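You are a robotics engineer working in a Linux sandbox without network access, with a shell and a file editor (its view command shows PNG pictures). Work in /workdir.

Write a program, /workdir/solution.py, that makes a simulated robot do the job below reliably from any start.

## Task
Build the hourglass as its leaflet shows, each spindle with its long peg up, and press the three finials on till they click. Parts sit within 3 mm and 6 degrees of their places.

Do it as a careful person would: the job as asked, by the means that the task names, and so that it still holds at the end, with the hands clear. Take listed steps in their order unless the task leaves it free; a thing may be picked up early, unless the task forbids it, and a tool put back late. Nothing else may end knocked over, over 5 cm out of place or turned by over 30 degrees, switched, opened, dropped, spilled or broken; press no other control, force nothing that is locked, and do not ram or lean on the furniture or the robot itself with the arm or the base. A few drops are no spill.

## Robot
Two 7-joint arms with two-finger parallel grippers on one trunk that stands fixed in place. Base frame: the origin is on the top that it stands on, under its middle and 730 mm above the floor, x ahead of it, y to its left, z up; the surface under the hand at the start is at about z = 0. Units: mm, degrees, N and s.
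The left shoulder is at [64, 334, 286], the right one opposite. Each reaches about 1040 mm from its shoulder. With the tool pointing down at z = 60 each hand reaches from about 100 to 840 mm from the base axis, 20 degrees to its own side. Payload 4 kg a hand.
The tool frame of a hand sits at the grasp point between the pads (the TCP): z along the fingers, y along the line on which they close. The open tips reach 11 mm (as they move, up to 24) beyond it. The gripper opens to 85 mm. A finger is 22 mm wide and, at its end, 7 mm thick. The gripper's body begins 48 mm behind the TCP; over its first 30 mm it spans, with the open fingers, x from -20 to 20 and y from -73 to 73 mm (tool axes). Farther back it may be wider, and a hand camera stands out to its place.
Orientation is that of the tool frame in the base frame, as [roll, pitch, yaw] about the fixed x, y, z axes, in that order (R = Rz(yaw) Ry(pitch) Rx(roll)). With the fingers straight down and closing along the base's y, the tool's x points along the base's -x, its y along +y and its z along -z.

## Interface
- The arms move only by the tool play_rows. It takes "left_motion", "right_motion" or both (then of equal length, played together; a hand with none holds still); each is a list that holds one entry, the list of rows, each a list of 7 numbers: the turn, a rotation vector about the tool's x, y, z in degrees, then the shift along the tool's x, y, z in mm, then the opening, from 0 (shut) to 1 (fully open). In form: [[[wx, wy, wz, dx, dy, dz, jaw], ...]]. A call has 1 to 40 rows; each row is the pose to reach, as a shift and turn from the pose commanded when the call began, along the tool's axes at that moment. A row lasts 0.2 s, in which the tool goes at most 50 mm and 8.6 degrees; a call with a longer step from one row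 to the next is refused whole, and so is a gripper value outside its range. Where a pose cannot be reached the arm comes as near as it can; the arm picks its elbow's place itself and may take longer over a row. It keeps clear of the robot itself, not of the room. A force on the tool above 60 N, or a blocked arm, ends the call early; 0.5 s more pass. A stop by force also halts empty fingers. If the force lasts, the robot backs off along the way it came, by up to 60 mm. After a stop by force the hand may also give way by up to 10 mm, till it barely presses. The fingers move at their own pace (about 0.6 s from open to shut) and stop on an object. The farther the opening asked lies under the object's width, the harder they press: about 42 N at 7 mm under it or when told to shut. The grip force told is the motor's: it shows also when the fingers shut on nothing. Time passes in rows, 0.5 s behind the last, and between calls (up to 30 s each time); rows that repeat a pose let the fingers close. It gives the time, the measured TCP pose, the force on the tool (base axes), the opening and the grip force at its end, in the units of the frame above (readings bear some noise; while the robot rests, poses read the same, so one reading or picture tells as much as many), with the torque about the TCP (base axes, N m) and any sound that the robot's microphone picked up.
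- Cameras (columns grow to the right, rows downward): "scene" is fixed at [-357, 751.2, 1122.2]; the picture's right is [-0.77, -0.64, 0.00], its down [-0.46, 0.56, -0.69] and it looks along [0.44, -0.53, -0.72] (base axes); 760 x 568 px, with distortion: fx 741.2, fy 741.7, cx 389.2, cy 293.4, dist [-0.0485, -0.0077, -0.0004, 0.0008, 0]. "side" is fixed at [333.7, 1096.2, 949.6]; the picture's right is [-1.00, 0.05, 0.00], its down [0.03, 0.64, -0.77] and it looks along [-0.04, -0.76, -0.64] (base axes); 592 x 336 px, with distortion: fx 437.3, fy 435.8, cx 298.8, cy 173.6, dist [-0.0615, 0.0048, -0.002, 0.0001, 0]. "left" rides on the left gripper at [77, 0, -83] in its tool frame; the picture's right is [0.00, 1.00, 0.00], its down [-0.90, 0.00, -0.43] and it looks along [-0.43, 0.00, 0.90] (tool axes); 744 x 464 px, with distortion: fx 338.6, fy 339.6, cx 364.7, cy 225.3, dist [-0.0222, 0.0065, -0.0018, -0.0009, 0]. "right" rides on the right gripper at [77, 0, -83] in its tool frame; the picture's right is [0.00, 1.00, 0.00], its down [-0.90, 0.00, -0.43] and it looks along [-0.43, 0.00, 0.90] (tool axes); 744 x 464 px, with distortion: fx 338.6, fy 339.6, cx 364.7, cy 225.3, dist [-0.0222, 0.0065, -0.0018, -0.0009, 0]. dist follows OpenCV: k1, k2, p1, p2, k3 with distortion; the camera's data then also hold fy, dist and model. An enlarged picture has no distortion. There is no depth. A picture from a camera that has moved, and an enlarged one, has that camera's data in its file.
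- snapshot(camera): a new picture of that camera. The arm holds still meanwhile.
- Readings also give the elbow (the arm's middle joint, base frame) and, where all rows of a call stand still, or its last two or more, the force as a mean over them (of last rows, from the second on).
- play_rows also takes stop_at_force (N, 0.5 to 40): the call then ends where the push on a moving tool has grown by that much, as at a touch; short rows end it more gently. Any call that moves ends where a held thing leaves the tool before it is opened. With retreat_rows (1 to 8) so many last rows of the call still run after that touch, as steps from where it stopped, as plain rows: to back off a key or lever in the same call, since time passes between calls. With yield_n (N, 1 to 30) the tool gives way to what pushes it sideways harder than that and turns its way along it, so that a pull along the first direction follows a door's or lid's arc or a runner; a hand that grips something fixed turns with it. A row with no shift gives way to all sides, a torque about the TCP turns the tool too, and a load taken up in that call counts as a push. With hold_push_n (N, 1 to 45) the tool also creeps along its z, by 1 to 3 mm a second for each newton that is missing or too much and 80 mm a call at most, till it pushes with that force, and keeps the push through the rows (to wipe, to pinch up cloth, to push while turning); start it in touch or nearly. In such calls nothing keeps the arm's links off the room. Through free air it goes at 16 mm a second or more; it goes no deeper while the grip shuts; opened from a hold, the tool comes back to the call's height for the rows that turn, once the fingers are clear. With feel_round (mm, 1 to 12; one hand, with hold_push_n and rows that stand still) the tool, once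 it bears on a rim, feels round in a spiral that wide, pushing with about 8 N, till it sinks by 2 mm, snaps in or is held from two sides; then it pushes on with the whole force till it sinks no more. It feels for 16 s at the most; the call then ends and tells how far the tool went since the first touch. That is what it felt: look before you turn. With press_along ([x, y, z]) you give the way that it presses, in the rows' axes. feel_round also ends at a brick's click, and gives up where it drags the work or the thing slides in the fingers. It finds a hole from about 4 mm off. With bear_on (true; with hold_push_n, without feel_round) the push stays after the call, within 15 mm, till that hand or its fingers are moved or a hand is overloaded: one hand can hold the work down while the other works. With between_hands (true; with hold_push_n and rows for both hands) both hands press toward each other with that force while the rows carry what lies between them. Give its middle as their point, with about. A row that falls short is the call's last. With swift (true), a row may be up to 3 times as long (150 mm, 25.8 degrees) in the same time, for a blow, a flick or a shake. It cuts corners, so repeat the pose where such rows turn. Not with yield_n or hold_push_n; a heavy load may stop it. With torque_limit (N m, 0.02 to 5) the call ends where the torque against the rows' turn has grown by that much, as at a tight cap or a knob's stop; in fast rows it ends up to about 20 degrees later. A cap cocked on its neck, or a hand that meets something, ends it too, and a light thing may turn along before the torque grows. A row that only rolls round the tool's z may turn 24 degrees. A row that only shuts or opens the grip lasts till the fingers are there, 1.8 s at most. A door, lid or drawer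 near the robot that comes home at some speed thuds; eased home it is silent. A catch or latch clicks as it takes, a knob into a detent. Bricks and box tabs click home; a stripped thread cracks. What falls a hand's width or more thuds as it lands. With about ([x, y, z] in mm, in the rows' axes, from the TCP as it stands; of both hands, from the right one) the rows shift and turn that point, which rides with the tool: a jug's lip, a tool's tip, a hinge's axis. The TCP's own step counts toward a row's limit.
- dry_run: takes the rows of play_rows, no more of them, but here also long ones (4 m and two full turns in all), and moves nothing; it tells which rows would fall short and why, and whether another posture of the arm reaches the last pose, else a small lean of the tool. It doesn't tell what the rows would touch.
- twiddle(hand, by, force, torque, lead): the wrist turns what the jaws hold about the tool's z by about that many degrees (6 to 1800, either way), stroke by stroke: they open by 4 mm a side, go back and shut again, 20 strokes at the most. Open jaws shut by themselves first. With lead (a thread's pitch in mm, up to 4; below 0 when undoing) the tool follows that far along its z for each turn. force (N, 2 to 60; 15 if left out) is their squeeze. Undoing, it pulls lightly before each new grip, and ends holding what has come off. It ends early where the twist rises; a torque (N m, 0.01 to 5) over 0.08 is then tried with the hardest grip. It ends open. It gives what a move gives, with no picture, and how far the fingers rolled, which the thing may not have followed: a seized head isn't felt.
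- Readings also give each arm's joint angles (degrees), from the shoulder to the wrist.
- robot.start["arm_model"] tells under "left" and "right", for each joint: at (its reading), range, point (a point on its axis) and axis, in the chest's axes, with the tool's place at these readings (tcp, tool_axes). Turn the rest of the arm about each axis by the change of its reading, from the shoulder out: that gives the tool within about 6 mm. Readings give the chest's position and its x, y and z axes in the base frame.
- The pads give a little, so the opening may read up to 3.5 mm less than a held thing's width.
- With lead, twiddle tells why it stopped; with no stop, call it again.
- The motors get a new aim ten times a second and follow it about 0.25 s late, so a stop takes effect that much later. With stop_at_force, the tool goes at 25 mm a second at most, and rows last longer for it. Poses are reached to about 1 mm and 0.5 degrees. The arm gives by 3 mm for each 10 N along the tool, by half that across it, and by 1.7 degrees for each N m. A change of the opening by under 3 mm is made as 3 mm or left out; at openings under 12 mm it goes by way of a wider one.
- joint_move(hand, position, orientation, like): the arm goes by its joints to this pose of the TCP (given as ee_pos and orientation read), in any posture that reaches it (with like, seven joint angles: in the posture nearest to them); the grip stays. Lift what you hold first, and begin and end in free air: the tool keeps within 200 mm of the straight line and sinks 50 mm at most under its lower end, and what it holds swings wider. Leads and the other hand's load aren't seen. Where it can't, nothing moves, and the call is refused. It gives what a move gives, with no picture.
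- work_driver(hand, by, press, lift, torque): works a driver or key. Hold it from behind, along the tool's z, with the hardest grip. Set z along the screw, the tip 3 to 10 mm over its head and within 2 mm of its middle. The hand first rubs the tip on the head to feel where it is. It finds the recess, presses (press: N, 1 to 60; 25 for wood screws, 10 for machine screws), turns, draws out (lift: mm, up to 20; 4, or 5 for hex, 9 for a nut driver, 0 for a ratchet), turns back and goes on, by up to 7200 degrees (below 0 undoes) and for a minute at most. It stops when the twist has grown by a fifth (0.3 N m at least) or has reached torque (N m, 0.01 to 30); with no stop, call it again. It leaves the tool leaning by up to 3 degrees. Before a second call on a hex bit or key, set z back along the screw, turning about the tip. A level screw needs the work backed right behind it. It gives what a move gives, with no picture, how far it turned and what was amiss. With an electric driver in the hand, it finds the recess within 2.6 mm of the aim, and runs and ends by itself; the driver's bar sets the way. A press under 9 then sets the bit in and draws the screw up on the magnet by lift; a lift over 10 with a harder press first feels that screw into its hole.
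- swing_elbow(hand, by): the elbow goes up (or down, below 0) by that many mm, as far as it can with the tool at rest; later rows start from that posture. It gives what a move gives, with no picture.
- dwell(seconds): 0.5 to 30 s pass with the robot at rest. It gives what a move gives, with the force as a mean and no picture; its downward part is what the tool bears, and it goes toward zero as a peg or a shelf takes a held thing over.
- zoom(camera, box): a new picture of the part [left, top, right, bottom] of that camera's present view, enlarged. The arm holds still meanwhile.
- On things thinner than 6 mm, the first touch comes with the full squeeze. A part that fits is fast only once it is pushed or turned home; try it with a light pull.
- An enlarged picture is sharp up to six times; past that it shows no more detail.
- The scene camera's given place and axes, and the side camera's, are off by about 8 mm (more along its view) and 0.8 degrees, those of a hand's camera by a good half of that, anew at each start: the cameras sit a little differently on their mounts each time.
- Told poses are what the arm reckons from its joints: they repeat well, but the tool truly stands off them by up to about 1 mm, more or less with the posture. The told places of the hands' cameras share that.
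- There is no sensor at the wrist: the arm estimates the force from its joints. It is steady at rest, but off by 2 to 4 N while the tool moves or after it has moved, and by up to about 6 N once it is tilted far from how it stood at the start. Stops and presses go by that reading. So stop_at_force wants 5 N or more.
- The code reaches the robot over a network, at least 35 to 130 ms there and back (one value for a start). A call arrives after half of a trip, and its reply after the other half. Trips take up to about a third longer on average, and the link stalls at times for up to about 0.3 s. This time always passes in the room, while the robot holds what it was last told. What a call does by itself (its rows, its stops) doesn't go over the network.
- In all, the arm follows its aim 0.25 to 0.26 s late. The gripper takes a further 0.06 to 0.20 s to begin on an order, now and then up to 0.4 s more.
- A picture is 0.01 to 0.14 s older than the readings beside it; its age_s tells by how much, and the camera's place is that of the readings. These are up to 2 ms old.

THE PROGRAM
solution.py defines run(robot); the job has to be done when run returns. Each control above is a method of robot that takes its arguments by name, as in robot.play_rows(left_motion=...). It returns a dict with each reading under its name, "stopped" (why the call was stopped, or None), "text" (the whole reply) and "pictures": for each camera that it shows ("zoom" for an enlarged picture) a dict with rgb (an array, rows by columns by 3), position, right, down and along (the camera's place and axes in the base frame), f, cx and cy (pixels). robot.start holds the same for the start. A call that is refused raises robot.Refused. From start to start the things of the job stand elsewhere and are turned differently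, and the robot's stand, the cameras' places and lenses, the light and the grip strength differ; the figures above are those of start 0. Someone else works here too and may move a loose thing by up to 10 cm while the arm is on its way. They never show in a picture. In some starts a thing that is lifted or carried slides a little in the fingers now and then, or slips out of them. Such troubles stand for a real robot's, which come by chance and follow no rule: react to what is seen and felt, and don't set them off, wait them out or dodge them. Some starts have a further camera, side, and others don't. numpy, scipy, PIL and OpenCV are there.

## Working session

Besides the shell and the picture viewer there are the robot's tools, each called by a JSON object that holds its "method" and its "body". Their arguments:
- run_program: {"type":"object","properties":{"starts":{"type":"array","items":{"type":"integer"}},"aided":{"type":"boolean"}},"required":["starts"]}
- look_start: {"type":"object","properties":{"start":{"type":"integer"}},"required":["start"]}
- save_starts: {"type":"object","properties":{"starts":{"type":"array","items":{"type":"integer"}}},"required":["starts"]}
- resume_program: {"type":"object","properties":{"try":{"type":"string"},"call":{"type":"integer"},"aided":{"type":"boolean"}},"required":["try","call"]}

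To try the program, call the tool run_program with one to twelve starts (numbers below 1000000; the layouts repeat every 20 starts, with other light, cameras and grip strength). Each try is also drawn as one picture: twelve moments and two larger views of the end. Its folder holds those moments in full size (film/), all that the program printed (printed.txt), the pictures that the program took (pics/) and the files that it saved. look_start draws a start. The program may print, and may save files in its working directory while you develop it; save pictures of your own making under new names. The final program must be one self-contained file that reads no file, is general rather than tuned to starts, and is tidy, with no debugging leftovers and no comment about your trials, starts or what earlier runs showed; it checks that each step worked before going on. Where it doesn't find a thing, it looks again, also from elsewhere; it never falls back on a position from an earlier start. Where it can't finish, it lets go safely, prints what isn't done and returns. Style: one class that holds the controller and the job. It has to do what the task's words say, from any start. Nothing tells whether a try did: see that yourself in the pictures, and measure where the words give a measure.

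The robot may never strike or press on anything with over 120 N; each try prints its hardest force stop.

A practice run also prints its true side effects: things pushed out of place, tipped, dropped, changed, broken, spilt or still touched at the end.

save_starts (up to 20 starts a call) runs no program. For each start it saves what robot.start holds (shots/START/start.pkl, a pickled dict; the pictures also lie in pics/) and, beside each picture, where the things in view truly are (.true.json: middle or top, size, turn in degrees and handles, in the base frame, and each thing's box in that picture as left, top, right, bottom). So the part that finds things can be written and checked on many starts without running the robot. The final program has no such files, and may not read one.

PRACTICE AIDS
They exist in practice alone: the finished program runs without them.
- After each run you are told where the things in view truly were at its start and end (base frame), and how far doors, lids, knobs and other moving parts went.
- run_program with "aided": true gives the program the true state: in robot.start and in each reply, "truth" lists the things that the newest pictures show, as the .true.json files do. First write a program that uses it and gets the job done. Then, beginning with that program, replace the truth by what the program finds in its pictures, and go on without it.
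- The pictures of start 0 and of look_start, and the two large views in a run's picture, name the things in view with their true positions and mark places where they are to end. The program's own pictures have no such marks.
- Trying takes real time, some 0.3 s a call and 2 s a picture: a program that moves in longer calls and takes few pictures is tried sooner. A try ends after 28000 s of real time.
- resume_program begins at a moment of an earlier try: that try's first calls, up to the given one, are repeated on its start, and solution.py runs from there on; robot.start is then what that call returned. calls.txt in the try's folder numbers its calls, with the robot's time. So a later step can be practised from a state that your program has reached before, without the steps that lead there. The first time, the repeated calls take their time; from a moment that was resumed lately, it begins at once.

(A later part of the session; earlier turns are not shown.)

View /workdir/v/show.png

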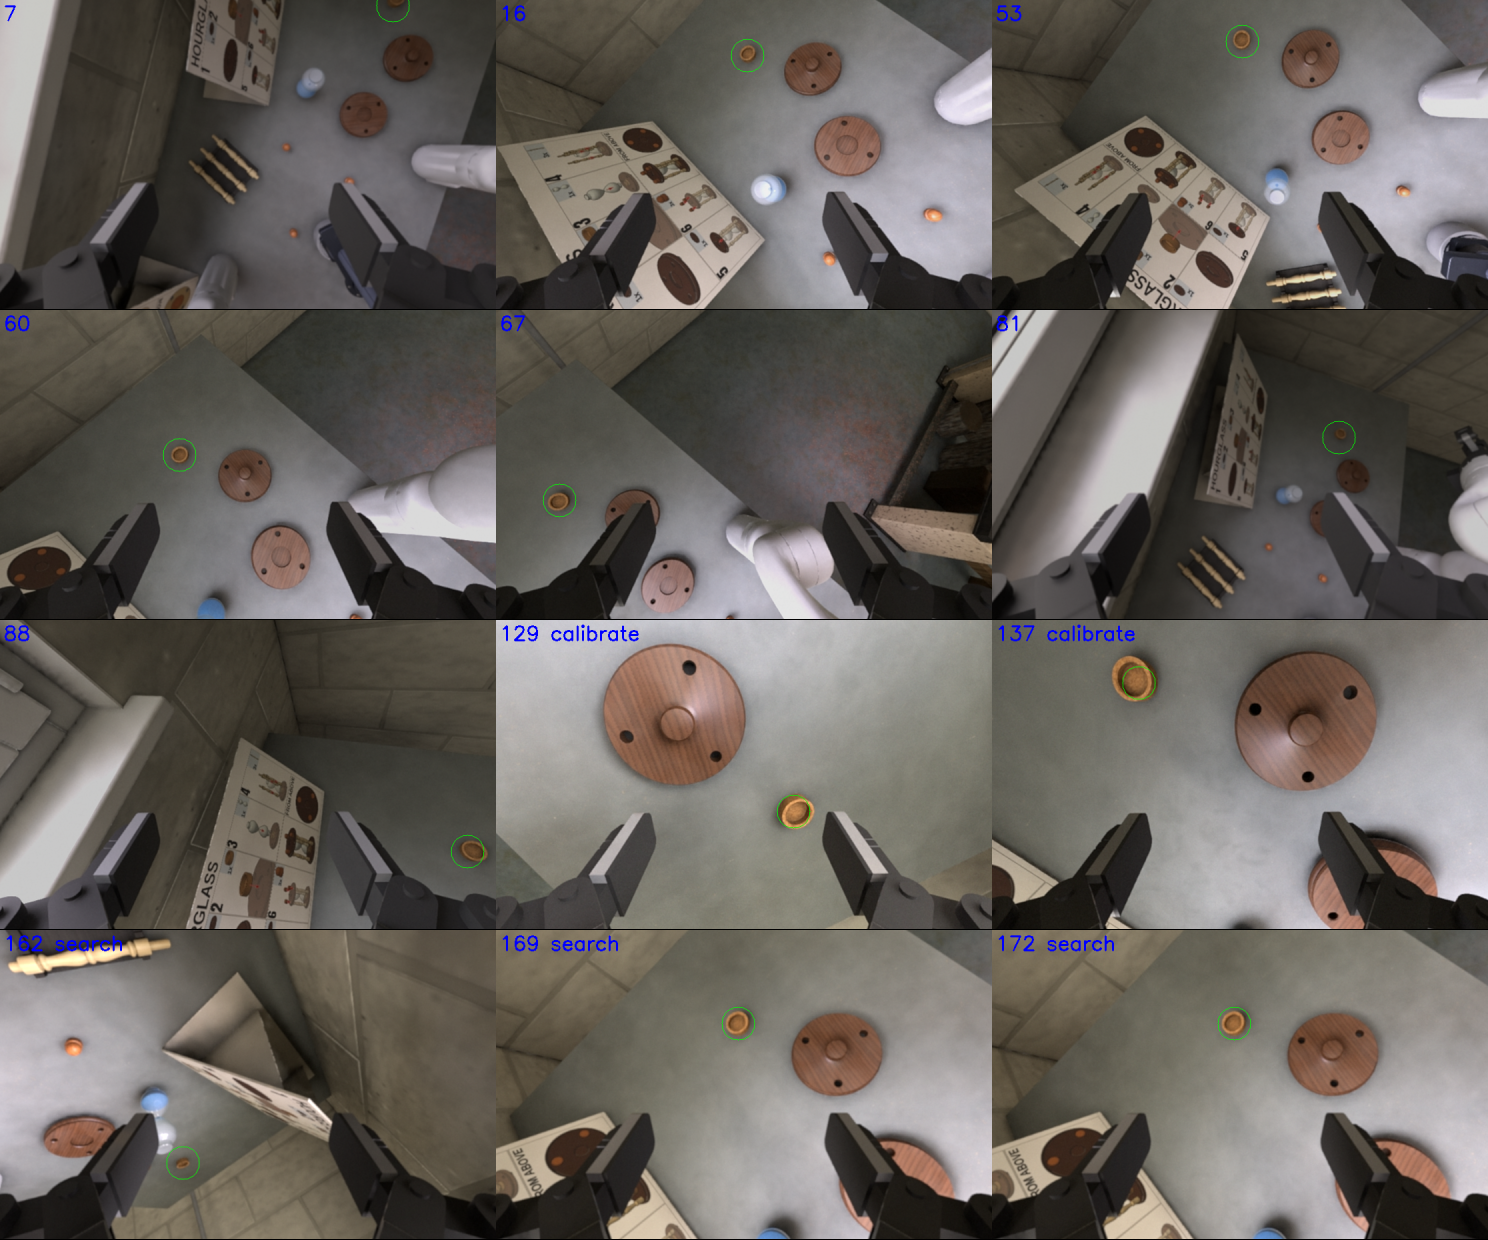

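```bash
cd /workdir; ls; wc -l src/*; cat src/10_head.py src/15_shapes.py src/20_vision.py src/22_fit.py
```

```text
dev
pics
runs
shots
solution.py
src
start0
v
  297 src/10_head.py
  113 src/15_shapes.py
  173 src/20_vision.py
  105 src/22_fit.py
  316 src/30_motion.py
  346 src/40_look.py
  280 src/50_job.py
   10 src/90_run.py
 1640 total
"""Builds the hourglass: cork seat, sand glass, three spindles, top and three finials on the foot.

Lengths are in mm and angles in degrees. A pose is a 4 x 4 matrix in the base frame. Every part is
a solid of revolution; its own z runs along its axis and points up in the finished hourglass.
"""
import contextlib
import functools
import itertools
import re
from types import SimpleNamespace

import cv2
import numpy as np
from scipy.ndimage import gaussian_filter1d
from scipy.spatial import cKDTree
from scipy.spatial.transform import Rotation

HANDS = ('left', 'right')
OTHER = {'left': 'right', 'right': 'left'}
UP = np.array([0.0, 0.0, 1.0])

# The parts. Each has its origin in the middle of its underside; a spindle has it in its middle bead.
HOLE_CIRCLE = 45.0
FOOT_FACE, RECESS_FLOOR, SEAT_FLOOR, TOP_FACE = 22.0, 17.0, 5.0, 16.0
SHOULDER, SHORT_TIP, LONG_TIP, CRADLE_HEIGHT = 70.0, -81.0, 96.0, 21.0
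DISCS = ('foot', 'top')
COUNTS = {'foot': 1, 'seat': 1, 'glass': 1, 'spindle': 3, 'top': 1, 'finial': 3}
BULK = {  # cylinders that enclose a part: radius, from, to
    'foot': [(61, 0, 22)],
    'seat': [(19, 0, 14)],
    'glass': [(27, 10, 134), (14, 0, 144)],
    'spindle': [(9, -70, 70), (5, -81, 96)],
    'top': [(61, 0, 16), (14, 16, 32)],
    'finial': [(11, 0, 25)],
}
GRIP = {  # width between the pads, height of the point that they hold, its depth behind the tips, lowest place of a tip
    'seat': (38, 14.5, 10, 6.5), 'glass': (53.5, 112, 18, 0), 'spindle': (17.5, 62, 10, -70), 'top': (27.5, 25, 10, 18.5),
    'finial': (21.5, 12, 10, 2),
}
DEPTH = {'seat': 5, 'glass': 9, 'spindle': 11, 'top': 26, 'finial': 10}  # how far a part sinks in, or onto, its hosts
HOSTS = {'seat': ['foot'], 'glass': ['foot', 'seat'], 'spindle': ['foot'], 'top': ['foot', 'spindle', 'glass'],
         'finial': ['top', 'spindle']}
ATTEMPTS = 20  # actions that one step of the leaflet may take
TILTS = (0, 12, -12, 24, -24, 36, -36, 46, -46)

# The hand in its tool frame, without the fingers, as balls: x, y, z, radius.
HAND_BALLS = [(0, 0, -275, 50), (0, 0, -235, 44), (0, 0, -195, 42), (0, 0, -160, 42), (0, 0, -125, 43),
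              (0, 18, -76, 29), (0, -18, -76, 29), (58, 30, -155, 28), (58, 0, -155, 28), (58, -30, -155, 28),
              (80, 0, -99, 24), (-44, 0, -101, 26)]
JAW_SPAN = 85.0

CAMERA_SLACK = np.array([4, 4, 8, 0.6, 0.6, 0.6])  # how far its told place and turn may be off
TRUSTED = 30  # the edges of a view err together: they count as no more than so many
HEADINGS = np.array([[np.cos(angle), np.sin(angle)] for angle in np.radians(range(-123, 124, 3))])  # of possible walls
SILL_DEPTH, SILL_LOW, SILL_HIGH = 80, 390, 475  # how far a window sill may stand out from a wall, and between which heights
STATIONS = np.c_[[450, 400, 100, 130, 130, 550, 380, 80, 300], [50, 450, 600, 180, -150, -300, -550, -650, -900], np.zeros(9)]


# ---------------------------------------------------------------------------------------- geometry

def turn(vector):
    """Rotation matrix, or matrices, of rotation vectors in degrees."""
    return Rotation.from_rotvec(vector, degrees=True).as_matrix()


def pose_of(place=(0, 0, 0), rotation=np.eye(3)):
    pose = np.eye(4)
    pose[:3, :3], pose[:3, 3] = rotation, place
    return pose


def spin(angle):
    """A turn about z, as a pose."""
    return pose_of(rotation=turn([0, 0, angle]))


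def shifted(pose, by):
    return pose_of(pose[:3, 3] + by, pose[:3, :3])


def carry_over(pose, points):
    return np.asarray(points, float) @ pose[:3, :3].T + pose[:3, 3]


def unit(vector):
    return vector / np.linalg.norm(vector, axis=-1, keepdims=True)


def axes_from(z, x):
    """The rotation with this z and with its x as near as may be to the given one."""
    z = unit(np.asarray(z, float))
    y = unit(np.cross(z, x))
    return np.c_[np.cross(y, z), y, z]


def angle_between(a, b):
    return np.degrees(np.arccos(np.clip(unit(a) @ unit(b), -1, 1)))


def gap_between(a, b):
    """Shift and turn from one pose to another, in the axes of the first."""
    step = np.linalg.inv(a) @ b
    return step[:3, 3], Rotation.from_matrix(step[:3, :3]).as_rotvec(degrees=True)


def yaw_of(pose):
    return np.degrees(np.arctan2(pose[1, 0], pose[0, 0]))


def cylinder(name, pose, radius, low, high):
    return name, pose @ pose_of([0, 0, (low + high) / 2]), (0, 0, (high - low) / 2, radius)


def block(name, low, high, pose=np.eye(4)):
    low, high = np.array(low, float), np.array(high, float)
    return name, pose @ pose_of((low + high) / 2), (*np.abs(high - low) / 2, 0)


def distance_to_solid(points, solid):
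    """Signed distance of points from an upright cylinder or a block."""
    _, pose, size = solid
    over = np.abs((points - pose[:3, 3]) @ pose[:3, :3]) - size[:3]
    x, y, z = over[..., 0], over[..., 1], over[..., 2]
    flat = np.hypot(np.maximum(x, 0), np.maximum(y, 0)) + np.minimum(np.maximum(x, y), 0) - size[3]
    return np.hypot(np.maximum(flat, 0), np.maximum(z, 0)) + np.minimum(np.maximum(flat, z), 0)


# -------------------------------------------------------------------------------------- kinematics

def arm_from_model(model, chest):
    """The arm stretched out: the steps from joint to joint, and which way each joint turns."""
    rotation, shift, points, axes = np.eye(3), np.zeros(3), [], []
    for point, axis, reading in zip(np.array(model['point']), unit(np.array(model['axis'])), model['at']):
        points.append(rotation @ point + shift)
        axes.append(rotation @ axis)
        back = turn(-reading * axis)
        shift, rotation = rotation @ (point - back @ point) + shift, rotation @ back
    points = np.array(points + [rotation @ model['tcp'] + shift]) + chest
    return SimpleNamespace(
        steps=np.diff(points, axis=0, prepend=0), signs=np.round(np.sum(axes, axis=1)), limits=np.array(model['range']),
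        tool=np.round(rotation @ np.array(model['tool_axes']).T), shoulder=np.r_[points[0, :2], points[1, 2]],
        lengths=np.diff(points[1::2, 2]))


def joint_turns(joint, angles):
    """The joints turn about z and y by turns."""
    i, k = ((0, 1), (2, 0))[joint % 2]
    rotations = np.tile(np.eye(3), (len(angles), 1, 1))
    rotations[:, i, i] = rotations[:, k, k] = np.cos(angles)
    rotations[:, k, i], rotations[:, i, k] = np.sin(angles), -np.sin(angles)
    return rotations


def forward(arm, postures):
    """Tool poses, joint places and joint axes of a stack of postures."""
    angles = np.radians(np.atleast_2d(postures)) * arm.signs
    rotation, place, places, axes = np.tile(np.eye(3), (len(angles), 1, 1)), 0, [], []
    for joint in range(7):
        place = place + rotation @ arm.steps[joint]
        places.append(place)
        axes.append(rotation[:, :, 2 - joint % 2] * arm.signs[joint])
        rotation = rotation @ joint_turns(joint, angles[:, joint])
    tools = np.tile(np.eye(4), (len(angles), 1, 1))
    tools[:, :3, :3], tools[:, :3, 3] = rotation @ arm.tool, place + rotation @ arm.steps[7]
    return tools, np.stack(places, 1), np.stack(axes, 1)


def follow(arm, postures, goals, rounds=5):
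    """The nearest postures that put the tool at the goals, and whether they get there."""
    for _ in range(rounds):
        tools, places, axes = forward(arm, postures)
        twist = Rotation.from_matrix(goals[:, :3, :3] @ tools[:, :3, :3].transpose(0, 2, 1)).as_rotvec()
        miss = np.c_[goals[:, :3, 3] - tools[:, :3, 3], 300 * twist]
        effect = np.concatenate([np.cross(axes, tools[:, None, :3, 3] - places), 300 * axes], 2)
        pull = np.linalg.solve(effect.transpose(0, 2, 1) @ effect + 25 * np.eye(6), miss[..., None])
        postures = postures + np.clip(np.degrees(effect @ pull)[..., 0], -20, 20)
    return postures, np.linalg.norm(miss, axis=1) < 1


def rough_postures(arm, goals, swings=np.arange(-80, 81, 20)):
    """Postures for each goal with the elbow swung round, and the index of the goal of each."""
    upper, fore, hand = arm.lengths
    reach = goals[:, :3, 3] - hand * goals[:, :3, 2] - arm.shoulder
    span = np.linalg.norm(reach, axis=1)
    within = np.flatnonzero((span > upper - fore + 1) & (span < upper + fore - 1))
    grid = np.meshgrid(within, np.radians(swings), [1, -1], [1, -1], indexing='ij')
    index, swing, lean, cock = (values.ravel() for values in grid)
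    along, span = unit(reach[index]), span[index, None]
    side = unit(np.cross(UP, along) + 1e-9)
    out = np.cross(along, side) * np.cos(swing)[:, None] + side * np.sin(swing)[:, None]
    ahead = (upper ** 2 - fore ** 2 + span ** 2) / (2 * span)
    elbow = along * ahead + out * np.sqrt(upper ** 2 - ahead ** 2)
    rotation, angles = np.tile(np.eye(3), (len(index), 1, 1)), []
    for link, sign in ((elbow, lean), (along * span - elbow, 1), (goals[index, :3, 2], cock)):
        x, y, z = np.einsum('nji,nj->in', rotation, unit(link))
        angles += [np.arctan2(sign * y, sign * x), sign * np.arccos(np.clip(z, -1, 1))]
        rotation = rotation @ joint_turns(0, angles[-2]) @ joint_turns(1, angles[-1])
    rest = rotation.transpose(0, 2, 1) @ goals[index, :3, :3] @ arm.tool.T
    angles.append(np.arctan2(rest[:, 1, 0], rest[:, 0, 0]))
    return np.degrees(np.stack(angles, 1)) * arm.signs, index


def joint_room(arm, postures):
    """How far each joint is from its nearer end."""
    return np.minimum(postures - arm.limits[:, 0], arm.limits[:, 1] - postures)


def awkwardness(arm, postures):
    """The cost of being near a joint's end, or near a stretched elbow or wrist."""
    ends = np.maximum([25, 15, 25, 12, 25, 15, 25] - joint_room(arm, postures), 0).sum(1)
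    return 2 * ends + np.maximum(25 - np.abs(postures[:, 5]), 0) + 2 * np.maximum(25 - postures[:, 3], 0)


def tip_reach(opening):
    """How far the finger tips stand beyond the TCP: they swing on 57 mm links."""
    return np.sqrt(57 ** 2 - (opening / 2 - 7) ** 2) - 32.8


def hand_balls(opening, load=None):
    """The hand as balls in the tool frame, and which of them are finger tips or the held part."""
    half, tip = opening / 2, tip_reach(opening)
    links = [(0, side * y, z, radius) for side in (1, -1) for y, z, radius in
             ((51 + half / 6, -75, 21), (half + 26, tip - 52, 19), (half + 9, tip - 44, 17))]
    tips = [(x, side * (half + 6.5), tip - back, 8) for side in (1, -1) for x in (5, -5) for back in (7, 18, 29)]
    if load is not None:
        tips += [(*carry_over(load.pose, ball[:3]), ball[3]) for ball in part_balls(load.kind)]
    balls = np.array(HAND_BALLS + links + tips, float)
    return balls, np.arange(len(balls)) >= len(balls) - len(tips)


def finger_blocks(tool, opening):
    """The fingers as blocks, to tell what they hide."""
    half, tip = opening / 2, tip_reach(opening)
    return [block('finger', [-width, side * (half + near), tip - far], [width, side * (half + out), tip - back], tool)
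            for side in (1, -1) for width, near, out, back, far in ((11.5, 0.3, 14, -1, 40), (19, 0, 45, 38, 90))]


def centre_of(kind, pose):
    return carry_over(pose, [0, 0, np.mean(BULK[kind][0][1:])])


def overlapping(*parts):
    """Whether two parts would take up the same room."""
    return any(distance_to_solid(centre_of(one.kind, one.pose), cylinder('', two.pose, *BULK[two.kind][0])) < 5
               for one, two in itertools.permutations(parts))


def part_balls(kind):
    radius, low, high = BULK[kind][0]
    if kind == 'top':
        return [(*turn([0, 0, angle]) @ [47, 0, 7], 16) for angle in range(0, 360, 30)]
    low, high = (SHORT_TIP, LONG_TIP) if kind == 'spindle' else (low, high)
    count = int(np.ceil((high - low) / radius / 1.5))
    return [(0, 0, z, radius + 1) for z in np.linspace(low, high, 2 * count + 1)[1::2]]


def lowest_tip(tool, width):
    """The height of the lowest corner of the finger tips."""
    corners = [[x, y, tip_reach(width)] for x in (-11, 11) for y in (-width / 2 - 7, width / 2 + 7)]
    return carry_over(tool, corners)[:, 2].min()


def grasp_on(kind, tilt, height=None):
    """The tool's pose on a part. At tilt 0 it comes from the upper end; it tilts about the closing line."""
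    width, usual, depth, lowest = GRIP[kind]
    rotation = np.diag([1.0, -1, -1]) @ turn([0, tilt, 0])
    tool = pose_of(UP * (height or usual) - rotation[:, 2] * (tip_reach(width) - depth), rotation)
    return shifted(tool, UP * max(lowest - lowest_tip(tool, width), 0)) if abs(tilt) <= 90 and not height else tool


def grasps_on(kind):
    """The grasps to pick a part up with, the plainest first, each with a cost for how far it is from that."""
    if kind == 'spindle':
        return [(cost + 3 * abs(lean), grasp_on(kind, side * (90 + lean), height))
                for height, cost in ((-7.5, 0), (-62, 100), (62, 400)) for lean in (0, 24, -24) for side in (1, -1)]
    return [(2 * abs(tilt), spin(angle) @ grasp_on(kind, tilt)) for tilt in TILTS + (90, -90, 134, -134, 180)
            for angle in (range(0, 120, 15) if kind == 'top' else [0])]


def aligned(kind, pose, like):
    """A part's pose, turned about its axis as near to another as its symmetry allows."""
    if kind in DISCS:
        return max((pose @ spin(angle) for angle in (0, 120, 240)), key=lambda turned: turned[:3, 0] @ like[:3, 0])
    return pose_of(pose[:3, 3], axes_from(pose[:3, 2], like[:3, 0]))


def aligned_grasp(rest, roll, load):
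    """The tool's pose with which a held part takes a rest, with the closing line level."""
    across = np.linalg.inv(load.pose)[:3, 1]
    return rest @ spin(roll + 90 - np.degrees(np.arctan2(across[1], across[0]))) @ np.linalg.inv(load.pose)


def gaps_to_balls(centres, radii, others, other_radii):
    """The least gap between each set of balls and some further balls."""
    squares = (centres ** 2).sum(2)[..., None] + (others ** 2).sum(1) - 2 * centres @ others.T
    return (np.sqrt(np.maximum(squares, 0)) - radii[:, None] - other_radii).min((1, 2))



# -------------------------------------------------------------------------------------------- shapes

def mirrored(half, about):
    return [(radius, 2 * about - height) for radius, height in reversed(half)] + half


TURNING = [(8.9, 0.7), (8, 2.8), (6.5, 4.5), (6.6, 5.3), (7.8, 9.2), (8.5, 13.8), (8.1, 19.1), (6.6, 27.7), (5.5, 34.4),
           (5.2, 41.5), (5.7, 43.7), (7.3, 45.3), (8.3, 47), (8.3, 48.6), (7.5, 50.2), (6, 51.6), (8.9, 53.7), (8.9, 69.8),
           (4.9, 69.8)]
BULB = [(3.4, 72.1), (8.4, 77.6), (14.7, 84.2), (20.7, 93.5), (25.5, 104.3), (26.9, 112), (25.7, 120.1), (22.2, 127.3),
        (14, 133.7), (13.8, 143), (12.9, 144), (0, 144)]
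MOULDING = [(60.6, -14), (61.2, -11), (60.7, -8.2), (59.7, -6.6), (58.1, -5.4), (59.2, -2.4), (57.6, 0)]
PROFILES = {  # radius and height, from the middle of the underside round to the middle of the upper side
< truncated lines 331-439 >
...f']), picture['cy']], [0, 0, 1]])


def view_of(picture):
    """A picture without distortion, as warmth (red over blue), rosiness (both over green) and lightness."""
    lens, rgb = lens_of(picture), np.asarray(picture['rgb'], np.float32)
    maps = cv2.initUndistortRectifyMap(lens, np.array(picture.get('dist', [0.0] * 5)), None, lens, rgb.shape[1::-1], 5)
    logs = np.log(np.maximum(cv2.remap(rgb, *maps, cv2.INTER_CUBIC, borderMode=cv2.BORDER_REPLICATE), 0) + 6)
    shades = logs @ np.array([[1, 1, 1 / 3], [0, -2, 1 / 3], [-1, 1, 1 / 3]], np.float32)
    return SimpleNamespace(lens=lens, pose=camera_pose(picture), shades=shades)


def project(view, points):
    seen = (points - view.pose[:3, 3]) @ view.pose[:3, :3] @ view.lens.T
    return seen[..., :2] / np.maximum(seen[..., 2:], 1)


def rays(view, pixels):
    """Directions in the base frame, one unit deep each."""
    return np.concatenate([pixels, np.ones_like(pixels[..., :1])], -1) @ (view.pose[:3, :3] @ np.linalg.inv(view.lens)).T


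def on_level(view, pixels, height):
    along = rays(view, pixels)
    return view.pose[:3, 3] + along * (height - view.pose[2, 3]) / np.minimum(along[..., 2:], -1e-3)


def in_picture(view, pixels):
    return ((pixels > 2) & (pixels < np.array(view.shades.shape[1::-1]) - 3)).all(-1)


def shows(view, points):
    """Whether a view takes in each point, clear of the robot."""
    pixels = project(view, points)
    inside = in_picture(view, pixels)
    inside[inside] = ~view.blind[tuple(pixels[inside].astype(int).T[::-1])]
    return inside


def covered_by(view, centres, radii):
    """The pixels that these balls hide."""
    height, width = view.shades.shape[:2]
    along = unit(rays(view, np.dstack(np.meshgrid(np.arange(1.5, width, 4), np.arange(1.5, height, 4)))))
    ranges = np.linalg.norm(centres - view.pose[:3, 3], axis=1)
    out = ranges > radii + 10
    covered = along @ (centres[out] - view.pose[:3, 3]).T > np.sqrt(ranges[out] ** 2 - radii[out] ** 2)
    return cv2.resize(covered.any(2).astype(np.uint8), (width, height), interpolation=cv2.INTER_NEAREST) > 0


def stereo_points(view, others):
    """The points of the room that a view and some others from nearby places agree on."""
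    def texture(view):
        light = cv2.GaussianBlur(view.shades[..., 2], (0, 0), 1)
        return (light - cv2.GaussianBlur(light, (0, 0), 5)) * ~view.blind

    def pooled(values):
        return cv2.GaussianBlur(values, (0, 0), 3)

    fixed, nearness = texture(view)[::2, ::2], np.linspace(1 / 1400, 1 / 140, 90)
    power, scores = pooled(fixed ** 2), np.zeros((len(nearness), *fixed.shape), np.float32)
    for other in others:
        moving, step = texture(other), np.linalg.inv(other.pose) @ view.pose
        for score, value in zip(scores, nearness):
            warp = other.lens @ (step[:3, :3] + np.outer(step[:3, 3], [0, 0, value])) @ np.linalg.inv(view.lens)
            warped = cv2.warpPerspective(moving, warp * [2, 2, 1], fixed.shape[::-1],
                                         flags=cv2.INTER_LINEAR | cv2.WARP_INVERSE_MAP)
            score += pooled(fixed * warped) / np.sqrt(power * pooled(warped ** 2) + 1e-12) / len(others)
    peak = scores.argmax(0).clip(1, len(nearness) - 2)
    before, best, after = (np.take_along_axis(scores, peak[None] + side, 0)[0] for side in (-1, 0, 1))
    rival = np.where(np.abs(np.arange(len(nearness))[:, None, None] - peak) > 3, scores, -1).max(0)
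    sure = (best > 0.72) & (1 - rival > 2 * (1 - best) + 0.05) & ~view.blind[::2, ::2]
    levels = np.where(sure, 16 * (peak + summit(before, best, after)), 0).astype(np.int16)
    rows, columns = np.nonzero(cv2.filterSpeckles(levels, 0, 80, 12)[0])
    depths = 1 / np.interp(levels[rows, columns] / 16, np.arange(len(nearness)), nearness)
    return view.pose[:3, 3] + rays(view, 2.0 * np.c_[columns, rows]) * depths[:, None]


def summit(before, here, after):
    """Where a parabola through three neighbouring values peaks."""
    return np.clip((before - after) / (2 * (before + after - 2 * here) - 1e-9), -1, 1)


def against_table(view):
    """The shades of a view less those of the table round about."""
    gain, zero = np.array([100, 100, 40], np.float32), np.array([128, 128, 0], np.float32)
    coarse = np.clip(view.shades * gain + zero, 0, 255).astype(np.uint8)
    coarse[view.blind] = np.median(coarse[~view.blind], 0)
    window = int(min(40 * view.lens[0, 0] / view.pose[2, 3], 60)) * 2 + 1
    table = cv2.resize(cv2.medianBlur(coarse[::4, ::4], window), view.blind.shape[::-1])
    return (cv2.GaussianBlur(view.shades, (0, 0), 1) - (table - zero) / gain) * ~view.blind[..., None]


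def blobs_in(view):
    """Patches that stand out from the table: the convex outline and the shade of each."""
    shades = against_table(view)
    warmth, rose = shades[..., 0], cv2.GaussianBlur(shades[..., 1], (0, 0), 1.5)
    for mask in (warmth > 0.12, warmth > 0.22, warmth > 0.4, warmth > 0.65, rose > 0.05, rose < -0.05,
                 warmth < -0.08, warmth < -0.2):
        mask = cv2.morphologyEx(mask.astype(np.uint8), cv2.MORPH_OPEN, np.ones((3, 3)))
        count, labels, boxes, _ = cv2.connectedComponentsWithStats(mask)
        for label, (left, top, width, height, area) in enumerate(boxes[1:], 1):
            if area > 30:
                rows, columns = np.nonzero(labels[top:top + height, left:left + width] == label) + np.array([[top], [left]])
                outline = cv2.convexHull(np.c_[columns, rows].astype(np.float32))[:, 0]
                if area > 0.4 * cv2.contourArea(outline) > 0:
                    yield outline, np.median(shades[rows, columns], 0)


def outline_of(view, kind, pose):
    """The convex outline of what is opaque of a part."""
    return cv2.convexHull(project(view, carry_over(pose, rings_of(OPAQUE.get(kind, kind)))).astype(np.float32))[:, 0]


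def without(view, parts):
    """A view in which these parts make no blobs."""
    blind = view.blind.astype(np.uint8)
    for part in parts:
        if shows(view, centre_of(part.kind, part.pose)[None])[0]:
            cv2.fillConvexPoly(blind, outline_of(view, part.kind, part.pose).astype(np.int32), 1)
    return SimpleNamespace(**vars(view) | {'blind': cv2.dilate(blind, np.ones((5, 5))) > 0})


def middle_of(outline):
    moments = cv2.moments(outline)
    return np.array([moments['m10'], moments['m01']]) / max(moments['m00'], 1e-6)


def sightings(view, wanted):
    """The poses in which parts would look like the blobs of a view: overlap, kind, pose, best first.

    wanted: for each kind, the rests to try.
    """
    found = []
    for outline, shade in blobs_in(view):
        middle, area = middle_of(outline), cv2.contourArea(outline)
        for kind, rests in wanted.items():
            if not ((shade > SHADES[kind][0]) & (shade < SHADES[kind][1])).all():
                continue
            for height, tilt in rests:
                flat = on_level(view, outline, height)[:, :2]
                lengthwise = np.linalg.svd(flat - flat.mean(0))[2][0]
                turns = [0, 180] if kind == 'spindle' else range(0, 360, 15) if 10 < tilt < 170 else [0]
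                for angle in np.degrees(np.arctan2(lengthwise[1], lengthwise[0])) + np.array(turns):
                    pose = pose_of(on_level(view, middle, height), turn([0, 0, angle]) @ turn([0, tilt, 0]))
                    for _ in range(3):
                        expected = outline_of(view, kind, pose)
                        pose[:3, 3] = on_level(view, project(view, pose[:3, 3]) + middle - middle_of(expected), height)
                        if not 0.3 < cv2.contourArea(expected) / area < 3:
                            break
                    else:
                        common = cv2.intersectConvexConvex(expected, outline)[0]
                        found.append((common / (area + cv2.contourArea(expected) - common), kind, pose))
    return sorted((sighting for sighting in found if sighting[0] > 0.6), key=lambda sighting: -sighting[0])


def turned_to_holes(view, kind, pose):
    """A disc's pose, turned so that its holes lie on the darkest spots."""
    angles = np.arange(0, 360, 1.5)
    spots = [[HOLE_CIRCLE + x, y, FOOT_FACE if kind == 'foot' else TOP_FACE] for x in (-2, 0, 2) for y in (-2, 0, 2)]
    pixels = project(view, np.array([carry_over(pose @ spin(angle), spots) for angle in angles])).astype(np.float32)
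    light = cv2.remap(view.shades[..., 2], pixels, None, cv2.INTER_LINEAR, borderMode=cv2.BORDER_REPLICATE).mean(1)
    light -= (np.roll(light, 9) + np.roll(light, -9)) / 2
    return pose @ spin(angles[light.reshape(3, -1).sum(0).argmin()])


def visible_edges(view, bodies, screens):
    """The edges of bodies (kind, pose) that neither they nor the screens hide."""
    eye = view.pose[:3, 3]
    shapes = [(shape, pose @ place) for kind, pose in bodies for shape, place in [(kind, np.eye(4))] + DETAILS.get(kind, [])]
    points, across, outward = (np.concatenate(column) for column in zip(*(edges_of(*shape, eye) for shape in shapes)))
    ways = (points + 0.4 * outward)[:, None] + unit(eye - points)[:, None] * (0.08 * np.arange(3, 50)[:, None] ** 2)
    shown = in_picture(view, project(view, points))
    for kind, pose in bodies + screens:
        shown[shown] = ~within(OPAQUE.get(kind, kind), pose, ways[shown]).any(1)
    for _, pose, size in view.fingers:
        start, ends = ((place - pose[:3, 3]) @ pose[:3, :3] for place in (eye, points))
        shares = (np.array([[[-1]], [[1]]]) * size[:3] - start) / (ends - start + 1e-9)
        shown &= shares.min(0).max(1) > np.minimum(shares.max(0).min(1), 1)
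    return points[shown], across[shown]


def nearest_steps(view, points, across, reach):
    """How far across each edge the picture shows a step in shade, and how well that step suits."""
    pixel = np.linalg.norm(points - view.pose[:3, 3], axis=1).mean() / view.lens[0, 0]
    blur = max(pixel, reach / 3, 0.2)
    reach = max(reach, pixel)
    offsets = np.arange(-(count := int(5 * reach / blur) + 6), count + 1) * blur / 2
    along = np.cross(across, unit(points - view.pose[:3, 3]))
    lines = points[:, None] + across[:, None] * offsets[:, None]
    shades = cv2.blur(view.shades, (size := 2 * int(0.5 * blur / pixel + 0.4) + 1, size))
    samples = sum(cv2.remap(shades, project(view, lines + side * along[:, None]).astype(np.float32), None,
                            cv2.INTER_LINEAR, borderMode=cv2.BORDER_REPLICATE) for side in (-0.5, 0, 0.5)) / 3
    slope = np.linalg.norm(gaussian_filter1d(samples, 1.5, axis=1, order=1) * [6, 6, 4], axis=2)
    before, here, after = slope[:, :-2], slope[:, 1:-1], slope[:, 2:]
    places = offsets[1:-1] + blur / 2 * summit(before, here, after)
    faint = 0.04 + 2 * np.quantile(slope, 0.3)
    suits = (here >= before) * (here > after) * here ** 2 / (here ** 2 + faint ** 2) * np.exp(-(places / reach) ** 2 / 2)
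    best = (suits * here ** 0.5).argmax(1)[:, None]
    return np.take_along_axis(places, best, 1)[:, 0], np.take_along_axis(suits, best, 1)[:, 0]


def nudge(frame, twist):
    """The move of a shift and a turn that are given in a frame."""
    return frame @ pose_of(twist[:3], turn(twist[3:])) @ np.linalg.inv(frame)


def effects_of(frame, view, points, across):
    """How far points go across their edges for each shift and turn of a body in its frame, and of the camera."""
    return np.hstack([sign * np.c_[across @ axes[:3, :3], np.radians(np.cross(points - axes[:3, 3], across)) @ axes[:3, :3]]
                      for sign, axes in ((1, frame), (-1, view.pose))])


def corrected(view, change):
    """A view with its camera shifted and turned on its mount."""
    return SimpleNamespace(**vars(view) | {'pose': view.pose @ nudge(np.eye(4), change)})


def settle(change, spread, effects, misses, weights):
    """A least squares step: the change that mends the misses and keeps within its spread."""
    weighted = (effects * spread).T * weights
    return change + spread * np.linalg.solve(weighted @ effects * spread + np.eye(12), weighted @ misses - change / spread)


def fit_bodies(views, bodies, pose, slack, screens=(), reach=3.0, frame=None):
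    """Moves bodies (kind, place within the pose) as one till their edges lie on those of the views.

    slack: how far they may shift along, and turn about, the axes of the frame (the base's axes at the first body's
    centre, if none is given). The views tell the same of their camera.
    Gives the new pose, the camera's correction, and the count and the share of the edges that were found.
    """
    frame = pose_of(centre_of(bodies[0][0], pose @ bodies[0][1])) if frame is None else frame
    change = np.zeros(12)
    for reach in np.r_[np.geomspace(reach, 0.5, 5), 0.5, 0.5]:
        moved, rows = nudge(frame, change[:6]) @ pose, []
        for view in (corrected(view, change[6:]) for view in views):
            points, across = visible_edges(view, [(kind, moved @ place) for kind, place in bodies], list(screens))
            if len(points) < 15:
                return SimpleNamespace(pose=pose, correction=np.zeros(6), count=0, share=0.0)
            rows.append((effects_of(frame, view, points, across), *nearest_steps(view, points, across, reach)))
        effects, misses, found = map(np.concatenate, zip(*rows))
        weights = found / reach ** 2 * min(TRUSTED * len(views) / len(found), 1)
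        change = settle(change, np.r_[slack, views[0].slack], effects, misses, weights)
    return SimpleNamespace(pose=nudge(frame, change[:6]) @ pose, correction=change[6:], count=len(found), share=found.mean())


def fit_part(views, kind, pose, *arguments, **options):
    """The fit of one part, with the evidence that it is there: above zero, it is."""
    fit = fit_bodies(views, [(kind, np.eye(4))], pose, *arguments, **options)
    fit.kind, fit.evidence = kind, (fit.share - LEAST_SHARE[kind]) * fit.count / len(views)
    return fit


def fit_camera(views, kind, poses):
    """The fit of a camera's correction to views of a part on the table, given the pose that each view alone suggests."""
    frame, slack, rows = pose_of(poses[0][:3, 3]), (20, 20, 0.02, 0.02, 0.02, 4), []
    for view, pose in zip(views, poses):
        points, across, _ = edges_of(kind, poses[0], view.pose[:3, 3])
        misses = ((carry_over(pose @ np.linalg.inv(poses[0]), points) - points) * across).sum(1)
        rows.append((effects_of(frame, view, points, across), misses, np.full(len(points), 10 / len(points))))
    change = settle(np.zeros(12), np.r_[slack, CAMERA_SLACK], *map(np.concatenate, zip(*rows)))
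    pose, correction = nudge(frame, change[:6]) @ poses[0], change[6:]
    for reach in (4, 3, 2):
        moved = [corrected(view, correction) for view in views]
        pose = turned_to_holes(moved[0], kind, pose) if kind in DISCS else pose
        fit = fit_part(moved, kind, at_rest(kind, pose), slack, reach=reach)
        pose, correction = fit.pose, correction + fit.correction
    fit.correction = correction
    return fit
```

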